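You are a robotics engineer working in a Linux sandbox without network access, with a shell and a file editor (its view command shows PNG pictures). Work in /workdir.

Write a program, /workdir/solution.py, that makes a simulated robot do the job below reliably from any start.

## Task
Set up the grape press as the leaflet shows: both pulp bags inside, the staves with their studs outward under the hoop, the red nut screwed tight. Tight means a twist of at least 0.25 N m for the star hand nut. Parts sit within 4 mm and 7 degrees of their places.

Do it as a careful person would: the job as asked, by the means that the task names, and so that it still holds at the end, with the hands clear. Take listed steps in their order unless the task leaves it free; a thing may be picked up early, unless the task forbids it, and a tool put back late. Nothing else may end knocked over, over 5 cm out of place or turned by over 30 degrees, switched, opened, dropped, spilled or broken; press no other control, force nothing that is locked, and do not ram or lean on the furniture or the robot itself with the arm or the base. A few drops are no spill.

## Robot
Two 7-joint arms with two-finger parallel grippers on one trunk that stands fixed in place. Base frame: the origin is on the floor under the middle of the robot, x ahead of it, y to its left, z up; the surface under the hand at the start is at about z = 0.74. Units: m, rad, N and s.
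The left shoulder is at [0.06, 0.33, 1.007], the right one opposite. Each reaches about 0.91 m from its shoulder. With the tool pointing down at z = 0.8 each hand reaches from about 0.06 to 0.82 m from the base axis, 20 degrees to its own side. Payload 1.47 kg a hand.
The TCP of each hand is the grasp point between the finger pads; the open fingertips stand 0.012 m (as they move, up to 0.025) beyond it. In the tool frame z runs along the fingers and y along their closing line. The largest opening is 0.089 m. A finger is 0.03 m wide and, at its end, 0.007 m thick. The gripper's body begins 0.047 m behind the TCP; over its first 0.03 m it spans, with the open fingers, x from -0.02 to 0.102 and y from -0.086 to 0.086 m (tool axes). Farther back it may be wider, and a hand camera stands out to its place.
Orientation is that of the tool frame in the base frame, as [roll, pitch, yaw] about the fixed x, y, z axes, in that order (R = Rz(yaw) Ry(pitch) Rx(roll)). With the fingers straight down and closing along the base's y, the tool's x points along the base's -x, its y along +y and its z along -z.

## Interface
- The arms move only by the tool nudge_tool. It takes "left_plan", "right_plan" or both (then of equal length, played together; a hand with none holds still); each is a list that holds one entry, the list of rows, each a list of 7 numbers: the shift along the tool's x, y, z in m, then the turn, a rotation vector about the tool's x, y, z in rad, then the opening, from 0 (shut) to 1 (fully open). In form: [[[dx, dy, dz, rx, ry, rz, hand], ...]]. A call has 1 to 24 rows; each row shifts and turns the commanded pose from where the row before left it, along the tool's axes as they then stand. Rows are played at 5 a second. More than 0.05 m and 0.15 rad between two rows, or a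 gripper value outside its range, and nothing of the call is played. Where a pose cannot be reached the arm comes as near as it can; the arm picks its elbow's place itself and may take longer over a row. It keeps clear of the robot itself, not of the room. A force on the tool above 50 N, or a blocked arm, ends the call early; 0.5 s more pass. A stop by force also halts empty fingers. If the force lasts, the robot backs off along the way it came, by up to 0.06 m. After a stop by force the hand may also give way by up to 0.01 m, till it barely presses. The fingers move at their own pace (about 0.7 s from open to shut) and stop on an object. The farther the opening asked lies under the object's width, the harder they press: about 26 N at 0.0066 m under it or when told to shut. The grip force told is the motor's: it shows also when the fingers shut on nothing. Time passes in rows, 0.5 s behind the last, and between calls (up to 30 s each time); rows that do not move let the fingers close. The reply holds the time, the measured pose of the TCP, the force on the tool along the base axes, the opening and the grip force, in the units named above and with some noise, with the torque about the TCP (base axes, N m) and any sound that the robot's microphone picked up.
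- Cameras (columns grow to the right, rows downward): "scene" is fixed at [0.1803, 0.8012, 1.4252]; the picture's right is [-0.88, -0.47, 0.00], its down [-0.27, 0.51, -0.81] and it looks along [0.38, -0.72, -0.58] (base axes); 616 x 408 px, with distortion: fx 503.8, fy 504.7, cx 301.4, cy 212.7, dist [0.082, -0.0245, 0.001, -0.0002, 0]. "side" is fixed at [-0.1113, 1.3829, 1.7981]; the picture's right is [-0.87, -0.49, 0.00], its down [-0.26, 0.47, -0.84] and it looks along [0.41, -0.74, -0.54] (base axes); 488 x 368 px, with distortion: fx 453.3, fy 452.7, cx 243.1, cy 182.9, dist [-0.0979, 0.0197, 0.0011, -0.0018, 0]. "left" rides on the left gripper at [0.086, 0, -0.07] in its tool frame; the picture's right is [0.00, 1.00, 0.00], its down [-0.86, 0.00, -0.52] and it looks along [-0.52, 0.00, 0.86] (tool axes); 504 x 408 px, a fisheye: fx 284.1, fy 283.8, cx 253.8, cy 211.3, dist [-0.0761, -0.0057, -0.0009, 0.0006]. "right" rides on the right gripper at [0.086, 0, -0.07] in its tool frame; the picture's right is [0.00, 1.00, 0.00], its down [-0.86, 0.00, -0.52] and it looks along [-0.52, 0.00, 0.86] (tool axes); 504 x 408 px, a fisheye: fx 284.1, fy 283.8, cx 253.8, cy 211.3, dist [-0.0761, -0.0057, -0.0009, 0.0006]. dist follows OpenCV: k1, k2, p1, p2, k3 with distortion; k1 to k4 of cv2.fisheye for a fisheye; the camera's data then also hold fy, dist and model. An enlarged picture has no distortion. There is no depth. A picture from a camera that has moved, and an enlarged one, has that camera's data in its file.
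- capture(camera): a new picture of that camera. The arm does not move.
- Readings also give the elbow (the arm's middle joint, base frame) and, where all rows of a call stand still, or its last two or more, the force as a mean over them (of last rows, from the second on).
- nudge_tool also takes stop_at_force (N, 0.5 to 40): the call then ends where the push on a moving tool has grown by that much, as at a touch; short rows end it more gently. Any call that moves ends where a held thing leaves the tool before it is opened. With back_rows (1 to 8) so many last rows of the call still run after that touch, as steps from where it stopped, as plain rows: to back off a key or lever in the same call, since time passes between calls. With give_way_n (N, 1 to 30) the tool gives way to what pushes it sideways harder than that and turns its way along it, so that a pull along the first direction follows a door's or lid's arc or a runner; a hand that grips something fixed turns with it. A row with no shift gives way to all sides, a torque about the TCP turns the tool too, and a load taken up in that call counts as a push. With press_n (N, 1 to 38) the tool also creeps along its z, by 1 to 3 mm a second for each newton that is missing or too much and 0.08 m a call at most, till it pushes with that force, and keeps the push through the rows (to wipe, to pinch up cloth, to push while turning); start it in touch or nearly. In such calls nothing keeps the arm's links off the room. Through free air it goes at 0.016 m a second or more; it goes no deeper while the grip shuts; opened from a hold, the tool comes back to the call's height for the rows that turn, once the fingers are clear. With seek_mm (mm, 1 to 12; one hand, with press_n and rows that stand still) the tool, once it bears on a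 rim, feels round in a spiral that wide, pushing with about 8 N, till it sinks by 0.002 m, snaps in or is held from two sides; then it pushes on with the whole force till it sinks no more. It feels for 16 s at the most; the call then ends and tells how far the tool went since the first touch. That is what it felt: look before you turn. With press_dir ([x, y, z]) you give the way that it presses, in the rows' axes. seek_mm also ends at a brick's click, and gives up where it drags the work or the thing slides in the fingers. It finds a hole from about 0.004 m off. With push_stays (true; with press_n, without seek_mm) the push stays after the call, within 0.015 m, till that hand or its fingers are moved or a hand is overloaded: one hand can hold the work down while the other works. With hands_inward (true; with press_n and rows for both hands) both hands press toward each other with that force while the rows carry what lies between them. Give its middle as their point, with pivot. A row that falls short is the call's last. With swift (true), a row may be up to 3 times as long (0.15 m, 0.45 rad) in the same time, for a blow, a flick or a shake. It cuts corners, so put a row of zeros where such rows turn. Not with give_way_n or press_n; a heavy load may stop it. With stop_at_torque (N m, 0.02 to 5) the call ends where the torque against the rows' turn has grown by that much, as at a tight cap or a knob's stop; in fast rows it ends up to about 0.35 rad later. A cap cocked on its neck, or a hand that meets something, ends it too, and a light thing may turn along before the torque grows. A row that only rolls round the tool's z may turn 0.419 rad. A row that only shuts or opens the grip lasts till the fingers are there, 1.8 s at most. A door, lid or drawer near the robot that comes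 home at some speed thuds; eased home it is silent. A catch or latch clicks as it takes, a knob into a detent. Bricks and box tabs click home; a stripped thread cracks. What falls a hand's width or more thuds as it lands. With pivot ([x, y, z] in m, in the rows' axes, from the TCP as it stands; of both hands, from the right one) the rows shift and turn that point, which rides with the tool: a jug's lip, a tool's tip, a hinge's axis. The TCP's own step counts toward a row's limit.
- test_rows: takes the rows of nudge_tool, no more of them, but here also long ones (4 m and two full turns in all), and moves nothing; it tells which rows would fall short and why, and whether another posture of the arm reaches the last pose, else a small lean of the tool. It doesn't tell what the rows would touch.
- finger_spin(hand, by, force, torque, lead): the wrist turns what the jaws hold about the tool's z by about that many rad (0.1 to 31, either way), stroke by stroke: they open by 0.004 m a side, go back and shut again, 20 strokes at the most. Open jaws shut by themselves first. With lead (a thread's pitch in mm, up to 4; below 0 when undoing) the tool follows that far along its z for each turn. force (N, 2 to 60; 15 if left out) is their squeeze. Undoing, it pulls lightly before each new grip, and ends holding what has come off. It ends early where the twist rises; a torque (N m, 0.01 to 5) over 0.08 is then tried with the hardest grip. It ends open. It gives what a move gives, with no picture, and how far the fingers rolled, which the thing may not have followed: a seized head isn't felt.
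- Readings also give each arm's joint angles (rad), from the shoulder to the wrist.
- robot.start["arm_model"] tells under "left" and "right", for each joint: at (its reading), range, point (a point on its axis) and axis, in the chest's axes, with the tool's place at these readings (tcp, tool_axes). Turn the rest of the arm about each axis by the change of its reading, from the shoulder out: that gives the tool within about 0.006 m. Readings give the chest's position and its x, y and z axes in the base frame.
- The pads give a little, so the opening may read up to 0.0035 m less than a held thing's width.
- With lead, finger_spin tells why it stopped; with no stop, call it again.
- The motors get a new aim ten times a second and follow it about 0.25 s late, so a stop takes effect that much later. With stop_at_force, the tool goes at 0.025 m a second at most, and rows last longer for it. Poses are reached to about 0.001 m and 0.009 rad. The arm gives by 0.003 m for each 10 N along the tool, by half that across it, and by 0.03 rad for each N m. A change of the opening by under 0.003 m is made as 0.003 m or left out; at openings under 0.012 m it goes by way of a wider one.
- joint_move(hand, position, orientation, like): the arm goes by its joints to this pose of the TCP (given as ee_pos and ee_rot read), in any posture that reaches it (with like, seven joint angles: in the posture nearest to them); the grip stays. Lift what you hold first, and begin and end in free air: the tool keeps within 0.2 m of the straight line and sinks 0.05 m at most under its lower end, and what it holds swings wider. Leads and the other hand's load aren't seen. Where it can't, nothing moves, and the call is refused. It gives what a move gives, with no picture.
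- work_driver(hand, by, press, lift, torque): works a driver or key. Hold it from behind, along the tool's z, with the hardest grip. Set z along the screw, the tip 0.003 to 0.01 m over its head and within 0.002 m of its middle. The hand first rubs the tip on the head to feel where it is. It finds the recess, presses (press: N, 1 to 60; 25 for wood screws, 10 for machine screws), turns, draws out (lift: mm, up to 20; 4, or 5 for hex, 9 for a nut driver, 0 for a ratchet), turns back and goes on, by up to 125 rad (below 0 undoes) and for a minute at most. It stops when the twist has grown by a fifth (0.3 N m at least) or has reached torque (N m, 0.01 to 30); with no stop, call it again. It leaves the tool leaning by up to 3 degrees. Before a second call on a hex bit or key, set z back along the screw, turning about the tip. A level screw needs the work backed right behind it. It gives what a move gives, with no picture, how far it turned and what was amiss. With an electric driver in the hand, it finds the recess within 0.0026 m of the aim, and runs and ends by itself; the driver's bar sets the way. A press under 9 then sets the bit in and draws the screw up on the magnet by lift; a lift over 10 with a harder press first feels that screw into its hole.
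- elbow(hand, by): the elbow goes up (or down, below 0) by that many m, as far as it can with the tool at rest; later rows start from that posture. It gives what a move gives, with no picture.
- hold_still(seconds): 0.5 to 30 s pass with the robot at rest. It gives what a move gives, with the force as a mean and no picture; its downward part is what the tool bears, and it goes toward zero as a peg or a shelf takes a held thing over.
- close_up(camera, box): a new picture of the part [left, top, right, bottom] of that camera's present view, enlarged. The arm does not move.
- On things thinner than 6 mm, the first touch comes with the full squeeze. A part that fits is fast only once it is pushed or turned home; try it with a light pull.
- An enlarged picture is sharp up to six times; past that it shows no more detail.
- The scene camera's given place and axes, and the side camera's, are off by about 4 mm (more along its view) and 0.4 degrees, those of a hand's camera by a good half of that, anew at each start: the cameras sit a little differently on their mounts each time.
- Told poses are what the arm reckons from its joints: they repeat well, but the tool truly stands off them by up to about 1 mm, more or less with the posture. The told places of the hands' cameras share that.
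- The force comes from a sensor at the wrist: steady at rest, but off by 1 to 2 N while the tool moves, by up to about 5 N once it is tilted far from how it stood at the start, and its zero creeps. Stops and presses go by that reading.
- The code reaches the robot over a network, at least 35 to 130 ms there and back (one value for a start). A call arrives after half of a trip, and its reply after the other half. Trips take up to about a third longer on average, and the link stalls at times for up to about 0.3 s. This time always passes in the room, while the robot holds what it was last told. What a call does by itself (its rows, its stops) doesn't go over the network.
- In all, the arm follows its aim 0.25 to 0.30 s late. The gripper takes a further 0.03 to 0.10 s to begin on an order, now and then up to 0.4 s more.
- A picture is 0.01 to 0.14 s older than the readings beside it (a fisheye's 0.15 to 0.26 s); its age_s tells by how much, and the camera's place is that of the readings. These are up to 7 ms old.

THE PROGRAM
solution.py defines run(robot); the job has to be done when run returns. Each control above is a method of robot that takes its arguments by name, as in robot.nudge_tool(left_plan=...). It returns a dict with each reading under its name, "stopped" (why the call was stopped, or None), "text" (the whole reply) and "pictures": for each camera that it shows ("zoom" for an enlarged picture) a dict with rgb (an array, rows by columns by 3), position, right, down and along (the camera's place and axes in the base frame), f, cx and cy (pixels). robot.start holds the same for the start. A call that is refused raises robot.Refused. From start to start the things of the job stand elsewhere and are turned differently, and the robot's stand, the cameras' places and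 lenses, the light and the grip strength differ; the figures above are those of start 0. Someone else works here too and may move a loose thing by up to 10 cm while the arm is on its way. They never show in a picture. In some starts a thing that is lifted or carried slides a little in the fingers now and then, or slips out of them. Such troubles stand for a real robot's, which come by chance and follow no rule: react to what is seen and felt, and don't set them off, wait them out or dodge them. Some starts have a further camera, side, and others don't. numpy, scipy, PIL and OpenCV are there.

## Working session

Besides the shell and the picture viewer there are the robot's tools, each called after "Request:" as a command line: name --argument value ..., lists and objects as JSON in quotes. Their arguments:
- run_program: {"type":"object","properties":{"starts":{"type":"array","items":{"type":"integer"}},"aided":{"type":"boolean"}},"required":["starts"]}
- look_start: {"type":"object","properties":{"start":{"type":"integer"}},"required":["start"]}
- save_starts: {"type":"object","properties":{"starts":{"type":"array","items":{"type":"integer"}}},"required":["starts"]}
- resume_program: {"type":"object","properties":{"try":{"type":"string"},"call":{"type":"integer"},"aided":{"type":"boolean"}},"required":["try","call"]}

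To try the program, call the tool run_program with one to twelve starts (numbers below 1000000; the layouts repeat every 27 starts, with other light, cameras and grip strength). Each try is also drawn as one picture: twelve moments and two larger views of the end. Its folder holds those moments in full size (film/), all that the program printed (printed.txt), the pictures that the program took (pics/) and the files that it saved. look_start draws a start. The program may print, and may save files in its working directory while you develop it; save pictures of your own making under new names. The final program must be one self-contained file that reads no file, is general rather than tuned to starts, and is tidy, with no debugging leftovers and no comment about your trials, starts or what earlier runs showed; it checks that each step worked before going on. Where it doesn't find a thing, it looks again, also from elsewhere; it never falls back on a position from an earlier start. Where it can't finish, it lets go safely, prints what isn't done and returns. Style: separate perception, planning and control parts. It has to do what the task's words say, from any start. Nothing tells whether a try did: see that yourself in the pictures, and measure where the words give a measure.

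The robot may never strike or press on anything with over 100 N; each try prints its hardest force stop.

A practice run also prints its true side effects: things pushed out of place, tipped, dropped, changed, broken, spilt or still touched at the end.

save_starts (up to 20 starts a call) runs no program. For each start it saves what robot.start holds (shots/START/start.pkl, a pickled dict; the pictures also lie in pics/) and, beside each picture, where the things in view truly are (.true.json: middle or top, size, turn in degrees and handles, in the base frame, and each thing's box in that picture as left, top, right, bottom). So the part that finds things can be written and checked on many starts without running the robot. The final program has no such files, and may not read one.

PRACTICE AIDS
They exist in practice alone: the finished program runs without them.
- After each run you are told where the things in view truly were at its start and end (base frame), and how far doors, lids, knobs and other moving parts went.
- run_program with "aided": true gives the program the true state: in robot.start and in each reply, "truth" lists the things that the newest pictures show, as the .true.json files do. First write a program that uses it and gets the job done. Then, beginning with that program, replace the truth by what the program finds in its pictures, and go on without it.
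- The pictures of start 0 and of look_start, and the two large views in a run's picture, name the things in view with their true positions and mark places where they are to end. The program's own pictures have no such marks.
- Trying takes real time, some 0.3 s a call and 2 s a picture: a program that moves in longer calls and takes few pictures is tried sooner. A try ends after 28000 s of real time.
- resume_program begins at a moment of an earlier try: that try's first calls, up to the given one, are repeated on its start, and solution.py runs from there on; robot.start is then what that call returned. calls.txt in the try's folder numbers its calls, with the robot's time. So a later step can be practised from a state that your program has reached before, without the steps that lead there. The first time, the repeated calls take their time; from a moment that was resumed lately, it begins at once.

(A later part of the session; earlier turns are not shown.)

Request:
run_program --starts '[27,28,29,30,31,32,33,34,35,36,37,38]' --aided true

```text
start 27: the program ran to its end; ended at 9 s after 6 calls; force stops 0; side effects: none; picture: runs/009_start27/film.png
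truly, at the start (base frame, m): grape press pan middle [0.595, -0.02, 0.831], turned -90.0 degrees; grape pulp bag middle [0.598, 0.419, 0.766], turned -168.0 degrees; grape pulp bag middle [0.732, 0.145, 0.779], turned -90.0 degrees; press stave middle [0.526, 0.3, 0.799], turned -90.0 degrees; press stave middle [0.526, 0.245, 0.799], turned -90.0 degrees; press stave middle [0.526, 0.19, 0.799], turned -90.0 degrees; press stave middle [0.526, 0.135, 0.799], turned -90.0 degrees; press stave middle [0.581, 0.3, 0.799], turned -90.0 degrees; press stave middle [0.581, 0.245, 0.799], turned -90.0 degrees; press stave middle [0.581, 0.19, 0.799], turned -90.0 degrees; press stave middle [0.581, 0.135, 0.799], turned -90.0 degrees; press stave middle [0.636, 0.3, 0.799], turned -90.0 degrees; press stave middle [0.636, 0.245, 0.799], turned -90.0 degrees; press stave middle [0.636, 0.19, 0.799], turned -90.0 degrees; press stave middle [0.636, 0.135, 0.799], turned -90.0 degrees; press hoop middle [0.57, -0.26, 0.778], turned -90.0 degrees
truly, at the end (base frame, m): grape press pan middle [0.595, -0.02, 0.831], turned -90.0 degrees; grape pulp bag middle [0.598, 0.419, 0.766], turned -168.0 degrees; grape pulp bag middle [0.732, 0.145, 0.779], turned -90.0 degrees; press stave middle [0.526, 0.3, 0.799], turned -90.0 degrees; press stave middle [0.526, 0.245, 0.799], turned -90.0 degrees; press stave middle [0.526, 0.19, 0.799], turned -90.0 degrees; press stave middle [0.526, 0.135, 0.799], turned -90.0 degrees; press stave middle [0.581, 0.3, 0.799], turned -90.0 degrees; press stave middle [0.581, 0.245, 0.799], turned -90.0 degrees; press stave middle [0.581, 0.19, 0.799], turned -90.0 degrees; press stave middle [0.581, 0.135, 0.799], turned -90.0 degrees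; press stave middle [0.636, 0.3, 0.799], turned -90.0 degrees; press stave middle [0.636, 0.245, 0.799], turned -90.0 degrees; press stave middle [0.636, 0.19, 0.799], turned -90.0 degrees; press stave middle [0.636, 0.135, 0.799], turned -90.0 degrees; press hoop middle [0.57, -0.26, 0.778], turned -90.0 degrees

start 28: the program ran to its end; ended at 9 s after 6 calls; force stops 0; side effects: none; picture: runs/009_start28/film.png
truly, at the start (base frame, m): grape press pan middle [0.596, 0.0, 0.831], turned -90.0 degrees; grape pulp bag middle [0.8, 0.333, 0.778], turned -180.0 degrees; grape pulp bag middle [0.733, 0.165, 0.779], turned -90.0 degrees; press stave middle [0.527, 0.32, 0.799], turned -90.0 degrees; press stave middle [0.527, 0.265, 0.799], turned -90.0 degrees; press stave middle [0.527, 0.21, 0.799], turned -90.0 degrees; press stave middle [0.527, 0.155, 0.799], turned -90.0 degrees; press stave middle [0.582, 0.32, 0.799], turned -90.0 degrees; press stave middle [0.582, 0.265, 0.799], turned -90.0 degrees; press stave middle [0.582, 0.21, 0.799], turned -90.0 degrees; press stave middle [0.582, 0.155, 0.799], turned -90.0 degrees; press stave middle [0.637, 0.32, 0.799], turned -90.0 degrees; press stave middle [0.637, 0.265, 0.799], turned -90.0 degrees; press stave middle [0.637, 0.21, 0.799], turned -90.0 degrees; press stave middle [0.637, 0.155, 0.799], turned -90.0 degrees; press hoop middle [0.572, -0.24, 0.778], turned -90.0 degrees
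truly, at the end (base frame, m): grape press pan middle [0.596, 0.0, 0.831], turned -90.0 degrees; grape pulp bag middle [0.8, 0.333, 0.778], turned -180.0 degrees; grape pulp bag middle [0.733, 0.165, 0.779], turned -90.0 degrees; press stave middle [0.527, 0.32, 0.799], turned -90.0 degrees; press stave middle [0.527, 0.265, 0.799], turned -90.0 degrees; press stave middle [0.527, 0.21, 0.799], turned -90.0 degrees; press stave middle [0.527, 0.155, 0.799], turned -90.0 degrees; press stave middle [0.582, 0.32, 0.799], turned -90.0 degrees; press stave middle [0.582, 0.265, 0.799], turned -90.0 degrees; press stave middle [0.582, 0.21, 0.799], turned -90.0 degrees; press stave middle [0.582, 0.155, 0.799], turned -90.0 degrees; press stave middle [0.637, 0.32, 0.799], turned -90.0 degrees; press stave middle [0.637, 0.265, 0.799], turned -90.0 degrees; press stave middle [0.637, 0.21, 0.799], turned -90.0 degrees; press stave middle [0.637, 0.155, 0.799], turned -90.0 degrees; press hoop middle [0.572, -0.24, 0.778], turned -90.0 degrees

start 29: the program ran to its end; ended at 8 s after 6 calls; force stops 0; side effects: none; picture: runs/009_start29/film.png
truly, at the start (base frame, m): grape press pan middle [0.645, -0.07, 0.831], turned -90.0 degrees; grape pulp bag middle [0.77, 0.25, 0.779], turned -56.0 degrees; grape pulp bag middle [0.803, -0.012, 0.779], turned -81.0 degrees; press stave middle [0.576, 0.25, 0.799], turned -90.0 degrees; press stave middle [0.576, 0.195, 0.799], turned -90.0 degrees; press stave middle [0.576, 0.14, 0.799], turned -90.0 degrees; press stave middle [0.576, 0.085, 0.799], turned -90.0 degrees; press stave middle [0.631, 0.25, 0.799], turned -90.0 degrees; press stave middle [0.631, 0.195, 0.799], turned -90.0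 degrees; press stave middle [0.631, 0.14, 0.799], turned -90.0 degrees; press stave middle [0.631, 0.085, 0.799], turned -90.0 degrees; press stave middle [0.686, 0.25, 0.799], turned -90.0 degrees; press stave middle [0.686, 0.195, 0.799], turned -90.0 degrees; press stave middle [0.686, 0.14, 0.799], turned -90.0 degrees; press stave middle [0.686, 0.085, 0.799], turned -90.0 degrees; press hoop middle [0.62, -0.31, 0.778], turned -90.0 degrees
truly, at the end (base frame, m): grape press pan middle [0.645, -0.07, 0.831], turned -90.0 degrees; grape pulp bag middle [0.77, 0.25, 0.779], turned -56.0 degrees; grape pulp bag middle [0.803, -0.012, 0.779], turned -81.0 degrees; press stave middle [0.576, 0.25, 0.799], turned -90.0 degrees; press stave middle [0.576, 0.195, 0.799], turned -90.0 degrees; press stave middle [0.576, 0.14, 0.799], turned -90.0 degrees; press stave middle [0.576, 0.085, 0.799], turned -90.0 degrees; press stave middle [0.631, 0.25, 0.799], turned -90.0 degrees; press stave middle [0.631, 0.195, 0.799], turned -90.0 degrees; press stave middle [0.631, 0.14, 0.799], turned -90.0 degrees; press stave middle [0.631, 0.085, 0.799], turned -90.0 degrees; press stave middle [0.686, 0.25, 0.799], turned -90.0 degrees; press stave middle [0.686, 0.195, 0.799], turned -90.0 degrees; press stave middle [0.686, 0.14, 0.799], turned -90.0 degrees; press stave middle [0.686, 0.085, 0.799], turned -90.0 degrees; press hoop middle [0.62, -0.31, 0.778], turned -90.0 degrees

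start 30: the program ran to its end; ended at 9 s after 6 calls; force stops 0; side effects: none; picture: runs/009_start30/film.png
truly, at the start (base frame, m): grape press pan middle [0.595, -0.02, 0.831], turned -90.0 degrees; grape pulp bag middle [0.749, 0.306, 0.779], turned -167.0 degrees; grape pulp bag middle [0.709, 0.179, 0.779], turned 14.0 degrees; press stave middle [0.526, 0.3, 0.799], turned -90.0 degrees; press stave middle [0.526, 0.245, 0.799], turned -90.0 degrees; press stave middle [0.526, 0.19, 0.799], turned -90.0 degrees; press stave middle [0.526, 0.135, 0.799], turned -90.0 degrees; press stave middle [0.581, 0.3, 0.799], turned -90.0 degrees; press stave middle [0.581, 0.245, 0.799], turned -90.0 degrees; press stave middle [0.581, 0.19, 0.799], turned -90.0 degrees; press stave middle [0.581, 0.135, 0.799], turned -90.0 degrees; press stave middle [0.636, 0.3, 0.799], turned -90.0 degrees; press stave middle [0.636, 0.245, 0.799], turned -90.0 degrees; press stave middle [0.636, 0.19, 0.799], turned -90.0 degrees; press stave middle [0.636, 0.135, 0.799], turned -90.0 degrees; press hoop middle [0.57, -0.26, 0.778], turned -90.0 degrees
truly, at the end (base frame, m): grape press pan middle [0.595, -0.02, 0.831], turned -90.0 degrees; grape pulp bag middle [0.749, 0.306, 0.779], turned -167.0 degrees; grape pulp bag middle [0.709, 0.179, 0.779], turned 14.0 degrees; press stave middle [0.526, 0.3, 0.799], turned -90.0 degrees; press stave middle [0.526, 0.245, 0.799], turned -90.0 degrees; press stave middle [0.526, 0.19, 0.799], turned -90.0 degrees; press stave middle [0.526, 0.135, 0.799], turned -90.0 degrees; press stave middle [0.581, 0.3, 0.799], turned -90.0 degrees; press stave middle [0.581, 0.245, 0.799], turned -90.0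 degrees; press stave middle [0.581, 0.19, 0.799], turned -90.0 degrees; press stave middle [0.581, 0.135, 0.799], turned -90.0 degrees; press stave middle [0.636, 0.3, 0.799], turned -90.0 degrees; press stave middle [0.636, 0.245, 0.799], turned -90.0 degrees; press stave middle [0.636, 0.19, 0.799], turned -90.0 degrees; press stave middle [0.636, 0.135, 0.799], turned -90.0 degrees; press hoop middle [0.57, -0.26, 0.778], turned -90.0 degrees

start 31: the program ran to its end; ended at 9 s after 6 calls; force stops 0; side effects: none; picture: runs/009_start31/film.png
truly, at the start (base frame, m): grape press pan middle [0.645, -0.07, 0.831], turned -90.0 degrees; grape pulp bag middle [0.83, 0.236, 0.779], turned 136.0 degrees; grape pulp bag middle [0.782, 0.095, 0.779], turned -90.0 degrees; press stave middle [0.576, 0.25, 0.799], turned -90.0 degrees; press stave middle [0.576, 0.195, 0.799], turned -90.0 degrees; press stave middle [0.576, 0.14, 0.799], turned -90.0 degrees; press stave middle [0.576, 0.085, 0.799], turned -90.0 degrees; press stave middle [0.631, 0.25, 0.799], turned -90.0 degrees; press stave middle [0.631, 0.195, 0.799], turned -90.0 degrees; press stave middle [0.631, 0.14, 0.799], turned -90.0 degrees; press stave middle [0.631, 0.085, 0.799], turned -90.0 degrees; press stave middle [0.686, 0.25, 0.799], turned -90.0 degrees; press stave middle [0.686, 0.195, 0.799], turned -90.0 degrees; press stave middle [0.686, 0.14, 0.799], turned -90.0 degrees; press stave middle [0.686, 0.085, 0.799], turned -90.0 degrees; press hoop middle [0.62, -0.31, 0.778], turned -90.0 degrees
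truly, at the end (base frame, m): grape press pan middle [0.645, -0.07, 0.831], turned -90.0 degrees; grape pulp bag middle [0.83, 0.236, 0.779], turned 136.0 degrees; grape pulp bag middle [0.782, 0.095, 0.779], turned -90.0 degrees; press stave middle [0.576, 0.25, 0.799], turned -90.0 degrees; press stave middle [0.576, 0.195, 0.799], turned -90.0 degrees; press stave middle [0.576, 0.14, 0.799], turned -90.0 degrees; press stave middle [0.576, 0.085, 0.799], turned -90.0 degrees; press stave middle [0.631, 0.25, 0.799], turned -90.0 degrees; press stave middle [0.631, 0.195, 0.799], turned -90.0 degrees; press stave middle [0.631, 0.14, 0.799], turned -90.0 degrees; press stave middle [0.631, 0.085, 0.799], turned -90.0 degrees; press stave middle [0.686, 0.25, 0.799], turned -90.0 degrees; press stave middle [0.686, 0.195, 0.799], turned -90.0 degrees; press stave middle [0.686, 0.14, 0.799], turned -90.0 degrees; press stave middle [0.686, 0.085, 0.799], turned -90.0 degrees; press hoop middle [0.62, -0.31, 0.778], turned -90.0 degrees

start 32: the program ran to its end; ended at 8 s after 6 calls; force stops 0; side effects: none; picture: runs/009_start32/film.png
truly, at the start (base frame, m): grape press pan middle [0.645, -0.07, 0.831], turned -90.0 degrees; grape pulp bag middle [0.777, 0.381, 0.76], turned 0.0 degrees; grape pulp bag middle [0.782, 0.095, 0.779], turned -90.0 degrees; press stave middle [0.576, 0.25, 0.799], turned -90.0 degrees; press stave middle [0.576, 0.195, 0.799], turned -90.0 degrees; press stave middle [0.576, 0.14, 0.799], turned -90.0 degrees; press stave middle [0.576, 0.085, 0.799], turned -90.0 degrees; press stave middle [0.631, 0.25, 0.799], turned -90.0 degrees; press stave middle [0.631, 0.195, 0.799], turned -90.0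 degrees; press stave middle [0.631, 0.14, 0.799], turned -90.0 degrees; press stave middle [0.631, 0.085, 0.799], turned -90.0 degrees; press stave middle [0.686, 0.25, 0.799], turned -90.0 degrees; press stave middle [0.686, 0.195, 0.799], turned -90.0 degrees; press stave middle [0.686, 0.14, 0.799], turned -90.0 degrees; press stave middle [0.686, 0.085, 0.799], turned -90.0 degrees; press hoop middle [0.62, -0.31, 0.778], turned -90.0 degrees
truly, at the end (base frame, m): grape press pan middle [0.645, -0.07, 0.831], turned -90.0 degrees; grape pulp bag middle [0.777, 0.381, 0.76], turned 0.0 degrees; grape pulp bag middle [0.782, 0.095, 0.779], turned -90.0 degrees; press stave middle [0.576, 0.25, 0.799], turned -90.0 degrees; press stave middle [0.576, 0.195, 0.799], turned -90.0 degrees; press stave middle [0.576, 0.14, 0.799], turned -90.0 degrees; press stave middle [0.576, 0.085, 0.799], turned -90.0 degrees; press stave middle [0.631, 0.25, 0.799], turned -90.0 degrees; press stave middle [0.631, 0.195, 0.799], turned -90.0 degrees; press stave middle [0.631, 0.14, 0.799], turned -90.0 degrees; press stave middle [0.631, 0.085, 0.799], turned -90.0 degrees; press stave middle [0.686, 0.25, 0.799], turned -90.0 degrees; press stave middle [0.686, 0.195, 0.799], turned -90.0 degrees; press stave middle [0.686, 0.14, 0.799], turned -90.0 degrees; press stave middle [0.686, 0.085, 0.799], turned -90.0 degrees; press hoop middle [0.62, -0.31, 0.778], turned -90.0 degrees

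start 33: the program ran to its end; ended at 9 s after 6 calls; force stops 0; side effects: none; picture: runs/009_start33/film.png
truly, at the start (base frame, m): grape press pan middle [0.645, -0.07, 0.831], turned -90.0 degrees; grape pulp bag middle [0.811, 0.282, 0.779], turned -83.0 degrees; grape pulp bag middle [0.786, 0.129, 0.779], turned 2.0 degrees; press stave middle [0.576, 0.25, 0.799], turned -90.0 degrees; press stave middle [0.576, 0.195, 0.799], turned -90.0 degrees; press stave middle [0.576, 0.14, 0.799], turned -90.0 degrees; press stave middle [0.576, 0.085, 0.799], turned -90.0 degrees; press stave middle [0.631, 0.25, 0.799], turned -90.0 degrees; press stave middle [0.631, 0.195, 0.799], turned -90.0 degrees; press stave middle [0.631, 0.14, 0.799], turned -90.0 degrees; press stave middle [0.631, 0.085, 0.799], turned -90.0 degrees; press stave middle [0.686, 0.25, 0.799], turned -90.0 degrees; press stave middle [0.686, 0.195, 0.799], turned -90.0 degrees; press stave middle [0.686, 0.14, 0.799], turned -90.0 degrees; press stave middle [0.686, 0.085, 0.799], turned -90.0 degrees; press hoop middle [0.62, -0.31, 0.778], turned -90.0 degrees
truly, at the end (base frame, m): grape press pan middle [0.645, -0.07, 0.831], turned -90.0 degrees; grape pulp bag middle [0.811, 0.282, 0.779], turned -83.0 degrees; grape pulp bag middle [0.786, 0.129, 0.779], turned 2.0 degrees; press stave middle [0.576, 0.25, 0.799], turned -90.0 degrees; press stave middle [0.576, 0.195, 0.799], turned -90.0 degrees; press stave middle [0.576, 0.14, 0.799], turned -90.0 degrees; press stave middle [0.576, 0.085, 0.799], turned -90.0 degrees; press stave middle [0.631, 0.25, 0.799], turned -90.0 degrees; press stave middle [0.631, 0.195, 0.799], turned -90.0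 degrees; press stave middle [0.631, 0.14, 0.799], turned -90.0 degrees; press stave middle [0.631, 0.085, 0.799], turned -90.0 degrees; press stave middle [0.686, 0.25, 0.799], turned -90.0 degrees; press stave middle [0.686, 0.195, 0.799], turned -90.0 degrees; press stave middle [0.686, 0.14, 0.799], turned -90.0 degrees; press stave middle [0.686, 0.085, 0.799], turned -90.0 degrees; press hoop middle [0.62, -0.31, 0.778], turned -90.0 degrees

start 34: the program ran to its end; ended at 9 s after 6 calls; force stops 0; side effects: none; picture: runs/009_start34/film.png
truly, at the start (base frame, m): grape press pan middle [0.645, 0.03, 0.831], turned -90.0 degrees; grape pulp bag middle [0.681, 0.421, 0.779], turned -167.0 degrees; grape pulp bag middle [0.75, 0.229, 0.779], turned 96.0 degrees; press stave middle [0.576, 0.35, 0.799], turned -90.0 degrees; press stave middle [0.576, 0.295, 0.799], turned -90.0 degrees; press stave middle [0.576, 0.24, 0.799], turned -90.0 degrees; press stave middle [0.576, 0.185, 0.799], turned -90.0 degrees; press stave middle [0.631, 0.35, 0.799], turned -90.0 degrees; press stave middle [0.631, 0.295, 0.799], turned -90.0 degrees; press stave middle [0.631, 0.24, 0.799], turned -90.0 degrees; press stave middle [0.631, 0.185, 0.799], turned -90.0 degrees; press stave middle [0.686, 0.35, 0.799], turned -90.0 degrees; press stave middle [0.686, 0.295, 0.799], turned -90.0 degrees; press stave middle [0.686, 0.24, 0.799], turned -90.0 degrees; press stave middle [0.686, 0.185, 0.799], turned -90.0 degrees; press hoop middle [0.62, -0.21, 0.778], turned -90.0 degrees
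truly, at the end (base frame, m): grape press pan middle [0.645, 0.03, 0.831], turned -90.0 degrees; grape pulp bag middle [0.681, 0.421, 0.779], turned -167.0 degrees; grape pulp bag middle [0.75, 0.229, 0.779], turned 96.0 degrees; press stave middle [0.576, 0.35, 0.799], turned -90.0 degrees; press stave middle [0.576, 0.295, 0.799], turned -90.0 degrees; press stave middle [0.576, 0.24, 0.799], turned -90.0 degrees; press stave middle [0.576, 0.185, 0.799], turned -90.0 degrees; press stave middle [0.631, 0.35, 0.799], turned -90.0 degrees; press stave middle [0.631, 0.295, 0.799], turned -90.0 degrees; press stave middle [0.631, 0.24, 0.799], turned -90.0 degrees; press stave middle [0.631, 0.185, 0.799], turned -90.0 degrees; press stave middle [0.686, 0.35, 0.799], turned -90.0 degrees; press stave middle [0.686, 0.295, 0.799], turned -90.0 degrees; press stave middle [0.686, 0.24, 0.799], turned -90.0 degrees; press stave middle [0.686, 0.185, 0.799], turned -90.0 degrees; press hoop middle [0.62, -0.21, 0.778], turned -90.0 degrees

start 35: the program ran to its end; ended at 9 s after 6 calls; force stops 0; side effects: none; picture: runs/009_start35/film.png
truly, at the start (base frame, m): grape press pan middle [0.644, -0.159, 0.831], turned -90.0 degrees; grape pulp bag middle [0.849, 0.157, 0.778], turned 120.0 degrees; grape pulp bag middle [0.764, 0.014, 0.779], turned -95.0 degrees; press stave middle [0.575, 0.161, 0.799], turned -90.0 degrees; press stave middle [0.575, 0.106, 0.799], turned -90.0 degrees; press stave middle [0.575, 0.051, 0.799], turned -90.0 degrees; press stave middle [0.575, -0.004, 0.799], turned -90.0 degrees; press stave middle [0.63, 0.161, 0.799], turned -90.0 degrees; press stave middle [0.63, 0.106, 0.799], turned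 -90.0 degrees; press stave middle [0.63, 0.051, 0.799], turned -90.0 degrees; press stave middle [0.63, -0.004, 0.799], turned -90.0 degrees; press stave middle [0.685, 0.161, 0.799], turned -90.0 degrees; press stave middle [0.685, 0.106, 0.799], turned -90.0 degrees; press stave middle [0.685, 0.051, 0.799], turned -90.0 degrees; press stave middle [0.685, -0.004, 0.799], turned -90.0 degrees; press hoop middle [0.62, -0.399, 0.778], turned -90.0 degrees
truly, at the end (base frame, m): grape press pan middle [0.644, -0.159, 0.831], turned -90.0 degrees; grape pulp bag middle [0.849, 0.157, 0.778], turned 120.0 degrees; grape pulp bag middle [0.764, 0.014, 0.779], turned -95.0 degrees; press stave middle [0.575, 0.161, 0.799], turned -90.0 degrees; press stave middle [0.575, 0.106, 0.799], turned -90.0 degrees; press stave middle [0.575, 0.051, 0.799], turned -90.0 degrees; press stave middle [0.575, -0.004, 0.799], turned -90.0 degrees; press stave middle [0.63, 0.161, 0.799], turned -90.0 degrees; press stave middle [0.63, 0.106, 0.799], turned -90.0 degrees; press stave middle [0.63, 0.051, 0.799], turned -90.0 degrees; press stave middle [0.63, -0.004, 0.799], turned -90.0 degrees; press stave middle [0.685, 0.161, 0.799], turned -90.0 degrees; press stave middle [0.685, 0.106, 0.799], turned -90.0 degrees; press stave middle [0.685, 0.051, 0.799], turned -90.0 degrees; press stave middle [0.685, -0.004, 0.799], turned -90.0 degrees; press hoop middle [0.62, -0.399, 0.778], turned -90.0 degrees

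start 36: the program ran to its end; ended at 9 s after 6 calls; force stops 0; side effects: none; picture: runs/009_start36/film.png
truly, at the start (base frame, m): grape press pan middle [0.645, 0.03, 0.831], turned -90.0 degrees; grape pulp bag middle [0.856, 0.335, 0.777], turned 39.0 degrees; grape pulp bag middle [0.757, 0.22, 0.779], turned -136.0 degrees; press stave middle [0.576, 0.35, 0.799], turned -90.0 degrees; press stave middle [0.576, 0.295, 0.799], turned -90.0 degrees; press stave middle [0.576, 0.24, 0.799], turned -90.0 degrees; press stave middle [0.576, 0.185, 0.799], turned -90.0 degrees; press stave middle [0.631, 0.35, 0.799], turned -90.0 degrees; press stave middle [0.631, 0.295, 0.799], turned -90.0 degrees; press stave middle [0.631, 0.24, 0.799], turned -90.0 degrees; press stave middle [0.631, 0.185, 0.799], turned -90.0 degrees; press stave middle [0.686, 0.35, 0.799], turned -90.0 degrees; press stave middle [0.686, 0.295, 0.799], turned -90.0 degrees; press stave middle [0.686, 0.24, 0.799], turned -90.0 degrees; press stave middle [0.686, 0.185, 0.799], turned -90.0 degrees; press hoop middle [0.62, -0.21, 0.778], turned -90.0 degrees
truly, at the end (base frame, m): grape press pan middle [0.645, 0.03, 0.831], turned -90.0 degrees; grape pulp bag middle [0.856, 0.335, 0.777], turned 39.0 degrees; grape pulp bag middle [0.757, 0.22, 0.779], turned -136.0 degrees; press stave middle [0.576, 0.35, 0.799], turned -90.0 degrees; press stave middle [0.576, 0.295, 0.799], turned -90.0 degrees; press stave middle [0.576, 0.24, 0.799], turned -90.0 degrees; press stave middle [0.576, 0.185, 0.799], turned -90.0 degrees; press stave middle [0.631, 0.35, 0.799], turned -90.0 degrees; press stave middle [0.631, 0.295, 0.799], turned -90.0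 degrees; press stave middle [0.631, 0.24, 0.799], turned -90.0 degrees; press stave middle [0.631, 0.185, 0.799], turned -90.0 degrees; press stave middle [0.686, 0.35, 0.799], turned -90.0 degrees; press stave middle [0.686, 0.295, 0.799], turned -90.0 degrees; press stave middle [0.686, 0.24, 0.799], turned -90.0 degrees; press stave middle [0.686, 0.185, 0.799], turned -90.0 degrees; press hoop middle [0.62, -0.21, 0.778], turned -90.0 degrees

start 37: the program ran to its end; ended at 9 s after 6 calls; force stops 0; side effects: none; picture: runs/009_start37/film.png
truly, at the start (base frame, m): grape press pan middle [0.645, -0.07, 0.831], turned -90.0 degrees; grape pulp bag middle [0.748, 0.29, 0.779], turned 114.0 degrees; grape pulp bag middle [0.802, 0.099, 0.779], turned -76.0 degrees; press stave middle [0.576, 0.25, 0.799], turned -90.0 degrees; press stave middle [0.576, 0.195, 0.799], turned -90.0 degrees; press stave middle [0.576, 0.14, 0.799], turned -90.0 degrees; press stave middle [0.576, 0.085, 0.799], turned -90.0 degrees; press stave middle [0.631, 0.25, 0.799], turned -90.0 degrees; press stave middle [0.631, 0.195, 0.799], turned -90.0 degrees; press stave middle [0.631, 0.14, 0.799], turned -90.0 degrees; press stave middle [0.631, 0.085, 0.799], turned -90.0 degrees; press stave middle [0.686, 0.25, 0.799], turned -90.0 degrees; press stave middle [0.686, 0.195, 0.799], turned -90.0 degrees; press stave middle [0.686, 0.14, 0.799], turned -90.0 degrees; press stave middle [0.686, 0.085, 0.799], turned -90.0 degrees; press hoop middle [0.62, -0.31, 0.778], turned -90.0 degrees
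truly, at the end (base frame, m): grape press pan middle [0.645, -0.07, 0.831], turned -90.0 degrees; grape pulp bag middle [0.748, 0.29, 0.779], turned 114.0 degrees; grape pulp bag middle [0.802, 0.099, 0.779], turned -76.0 degrees; press stave middle [0.576, 0.25, 0.799], turned -90.0 degrees; press stave middle [0.576, 0.195, 0.799], turned -90.0 degrees; press stave middle [0.576, 0.14, 0.799], turned -90.0 degrees; press stave middle [0.576, 0.085, 0.799], turned -90.0 degrees; press stave middle [0.631, 0.25, 0.799], turned -90.0 degrees; press stave middle [0.631, 0.195, 0.799], turned -90.0 degrees; press stave middle [0.631, 0.14, 0.799], turned -90.0 degrees; press stave middle [0.631, 0.085, 0.799], turned -90.0 degrees; press stave middle [0.686, 0.25, 0.799], turned -90.0 degrees; press stave middle [0.686, 0.195, 0.799], turned -90.0 degrees; press stave middle [0.686, 0.14, 0.799], turned -90.0 degrees; press stave middle [0.686, 0.085, 0.799], turned -90.0 degrees; press hoop middle [0.62, -0.31, 0.778], turned -90.0 degrees

start 38: the program ran to its end; ended at 8 s after 6 calls; force stops 0; side effects: none; picture: runs/009_start38/film.png
truly, at the start (base frame, m): grape press pan middle [0.645, -0.07, 0.831], turned -90.0 degrees; grape pulp bag middle [0.81, 0.289, 0.779], turned 39.0 degrees; grape pulp bag middle [0.76, 0.098, 0.779], turned 44.0 degrees; press stave middle [0.576, 0.25, 0.799], turned -90.0 degrees; press stave middle [0.576, 0.195, 0.799], turned -90.0 degrees; press stave middle [0.576, 0.14, 0.799], turned -90.0 degrees; press stave middle [0.576, 0.085, 0.799], turned -90.0 degrees; press stave middle [0.631, 0.25, 0.799], turned -90.0 degrees; press stave middle [0.631, 0.195, 0.799], turned -90.0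 degrees; press stave middle [0.631, 0.14, 0.799], turned -90.0 degrees; press stave middle [0.631, 0.085, 0.799], turned -90.0 degrees; press stave middle [0.686, 0.25, 0.799], turned -90.0 degrees; press stave middle [0.686, 0.195, 0.799], turned -90.0 degrees; press stave middle [0.686, 0.14, 0.799], turned -90.0 degrees; press stave middle [0.686, 0.085, 0.799], turned -90.0 degrees; press hoop middle [0.62, -0.31, 0.778], turned -90.0 degrees
truly, at the end (base frame, m): grape press pan middle [0.645, -0.07, 0.831], turned -90.0 degrees; grape pulp bag middle [0.81, 0.289, 0.779], turned 39.0 degrees; grape pulp bag middle [0.76, 0.098, 0.779], turned 44.0 degrees; press stave middle [0.576, 0.25, 0.799], turned -90.0 degrees; press stave middle [0.576, 0.195, 0.799], turned -90.0 degrees; press stave middle [0.576, 0.14, 0.799], turned -90.0 degrees; press stave middle [0.576, 0.085, 0.799], turned -90.0 degrees; press stave middle [0.631, 0.25, 0.799], turned -90.0 degrees; press stave middle [0.631, 0.195, 0.799], turned -90.0 degrees; press stave middle [0.631, 0.14, 0.799], turned -90.0 degrees; press stave middle [0.631, 0.085, 0.799], turned -90.0 degrees; press stave middle [0.686, 0.25, 0.799], turned -90.0 degrees; press stave middle [0.686, 0.195, 0.799], turned -90.0 degrees; press stave middle [0.686, 0.14, 0.799], turned -90.0 degrees; press stave middle [0.686, 0.085, 0.799], turned -90.0 degrees; press hoop middle [0.62, -0.31, 0.778], turned -90.0 degrees
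```

```bash
cd /workdir; ls; ls dev runs; cat solution.py
```

```text
dev
pics
runs
shots
solution.py
start0
v
dev:
cam.py
fit.py
m1.py
m2.py
m3.py
m4.py
m5.py
m6.py
mont.py
x0.py
x1.py

runs:
003_start0
004_start0
005_start0
006_start0
007_start0
008_start0
009_start27
009_start28
009_start29
009_start30
009_start31
009_start32
009_start33
009_start34
009_start35
009_start36
009_start37
009_start38
import numpy as np, cv2, time
from scipy.spatial.transform import Rotation as Rot
D=np.diag([-1.,1,-1])
def pose(r,h):
    return np.array(r[h+'_ee_pos']), Rot.from_euler('xyz', r[h+'_ee_rot']).as_matrix()
def ori(yaw=0,pitch=0,roll=0):
    return Rot.from_euler('z',yaw,degrees=True).as_matrix()@Rot.from_euler('y',-pitch,degrees=True).as_matrix()@Rot.from_euler('x',roll,degrees=True).as_matrix()@D
class X:
    def __init__(s,robot):
        s.r=robot; s.cur=robot.start; s.g={h:(1.0 if s.cur[h+'_finger_gap']>0.08 else (0.0 if s.cur[h+'_grip_force']>5 else s.cur[h+'_finger_gap']/0.089)) for h in('left','right')}; s.aim={h:pose(s.cur,h) for h in s.g}
    def jm(s,h,p,R,like):
        s.cur=s.r.joint_move(hand=h,position=list(map(float,p)),orientation=list(map(float,Rot.from_matrix(R).as_euler('xyz'))),like=like); s.aim[h]=(np.array(p,float),R)
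        print('jm',s.cur[h+'_joint angles'],s.cur['time_s'])
    def go(s,h,p,R=None,g=None,step=0.045,still=1,say=True,**kw):
        p=np.array(p,float)
        if g is not None: s.g[h]=g
        p0,R0=s.aim[h]
        if R is None: R=R0
        n=int(max(np.linalg.norm(p-p0)/step, Rot.from_matrix(R0.T@R).magnitude()/0.14))+1
        rv=Rot.from_matrix(R0.T@R).as_rotvec()/n
        rows=[];Rc=R0
        for i in range(n):
            rows.append([float(v) for v in list(Rc.T@(p-p0)/n)+list(rv)+[s.g[h]]]); Rc=Rc@Rot.from_rotvec(rv).as_matrix()
        rows+=[[0]*6+[s.g[h]]]*still
        for k in range(0,len(rows),24):
            s.cur=s.r.nudge_tool(**{h+'_plan':[rows[k:k+24]]},**kw)
            if s.cur['stopped']: break
        p1,R1=pose(s.cur,h)
        s.aim[h]=(p1,R1) if s.cur['stopped'] or np.linalg.norm(p1-p)>0.004 else (p,R)
        if say: print(h[0],p.round(4),'e',((p1-p)*1000).round(1),'re',round(Rot.from_matrix(R1.T@R).magnitude(),3),s.cur['stopped'],'F',s.cur[h+'_force'],'gap',s.cur[h+'_finger_gap'],s.cur[h+'_grip_force'],'t',s.cur['time_s'])
        return s.cur
    def extra(s):
        print('   ',[l for l in s.cur['text'].split('\n') if not l.startswith(('left_','right_','chest','time_s'))])
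def zoom(x,h,P,rad):
    st=x.r.start; d=dict(CAM[h]); p,R=pose(x.cur,h)
    d['position']=p+R@np.array([0.086,0,-0.07]); d['right']=R[:,1]; d['down']=R@np.array([-0.8554,0,-0.5179]); d['along']=R@np.array([-0.5179,0,0.8554])
    c=Cam(d); uv=c.project(np.array(P)); w=rad/np.linalg.norm(np.array(P)-c.pos)*c.f[0]
    box=[int(max(0,uv[0]-w)),int(max(0,uv[1]-w)),int(min(504,uv[0]+w)),int(min(408,uv[1]+w))]
    try: return x.r.close_up(camera=h,box=box)
    except x.r.Refused as e: print('refused',box,e)
CAM={h:dict(f=284.1,cx=253.8,cy=211.3,fy=283.8,dist=[-0.0761,-0.0057,-0.0009,0.0006],model='fisheye') for h in('left','right')}
class Cam:
    def __init__(s,d):
        s.pos=np.array(d['position'],float)
        R=np.array([d['right'],d['down'],d['along']],float).T
        u,_,vt=np.linalg.svd(R); s.R=u@vt
        s.f=np.array([d['f'],d.get('fy',d['f'])]); s.c=np.array([d['cx'],d['cy']])
        s.model=d.get('model'); s.k=np.array(d.get('dist',[0]*5),float)
        s.rgb=d.get('rgb')
    def project(s,P):
        q=(np.asarray(P,float)-s.pos)@s.R
        if s.model=='fisheye':
            r=np.hypot(q[...,0],q[...,1])+1e-12; t=np.arctan2(r,q[...,2]); t2=t*t
            d=t*(1+t2*(s.k[0]+t2*(s.k[1]+t2*(s.k[2]+t2*s.k[3]))))
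            xy=q[...,:2]*(d/r)[...,None]
        else:
            xy=q[...,:2]/q[...,2:]
            if s.model=='radial':
                x,y=xy[...,0],xy[...,1]; r2=x*x+y*y; k=s.k
                g=1+r2*(k[0]+r2*(k[1]+r2*k[4]))
                xy=np.stack([x*g+2*k[2]*x*y+k[3]*(r2+2*x*x),y*g+k[2]*(r2+2*y*y)+2*k[3]*x*y],-1)
        return xy*s.f+s.c
    def ray(s,uv):
        xy=(np.asarray(uv,float)-s.c)/s.f
        if s.model=='fisheye':
            d=np.hypot(xy[...,0],xy[...,1])+1e-12; t=d.copy()
            for _ in range(12):
                t2=t*t; t=d/(1+t2*(s.k[0]+t2*(s.k[1]+t2*(s.k[2]+t2*s.k[3]))))
            q=np.concatenate([xy*(np.sin(t)/d)[...,None],np.cos(t)[...,None]],-1)
        else:
            if s.model=='radial':
                xy=cv2.undistortPoints(xy.reshape(-1,1,2),np.eye(3),s.k).reshape(xy.shape)
            q=np.concatenate([xy,np.ones(xy.shape[:-1]+(1,))],-1); q/=np.linalg.norm(q,axis=-1,keepdims=True)
        return q@s.R.T
    def on_z(s,uv,z):
        d=s.ray(uv); return s.pos+d*((z-s.pos[2])/d[...,2])[...,None]
def load(f):
    import json
    d=json.load(open(f[:-4]+'.json')); d['rgb']=cv2.imread(f)[...,::-1].copy(); return Cam(d)
def run(robot):
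    x=X(robot)
    pan=[t for t in robot.start['truth'] if 'pan' in t['name']][0]['centre']
    R=Rot.from_euler('y',-31,degrees=True).as_matrix()@ori(180)
    for h,y in (('left',0.27),('right',-0.27)):
        x.cur=robot.joint_move(hand=h,position=[0.62,y,1.10],orientation=list(map(float,Rot.from_matrix(R).as_euler('xyz'))),like=[0.1,0,0,1.5,0,1.0,0])
    robot.capture(camera='left'); robot.hold_still(seconds=0.5); robot.capture(camera='right')
    zoom(x,'right',[pan[0]+0.18,pan[1]-0.34,0.75],0.14)
```

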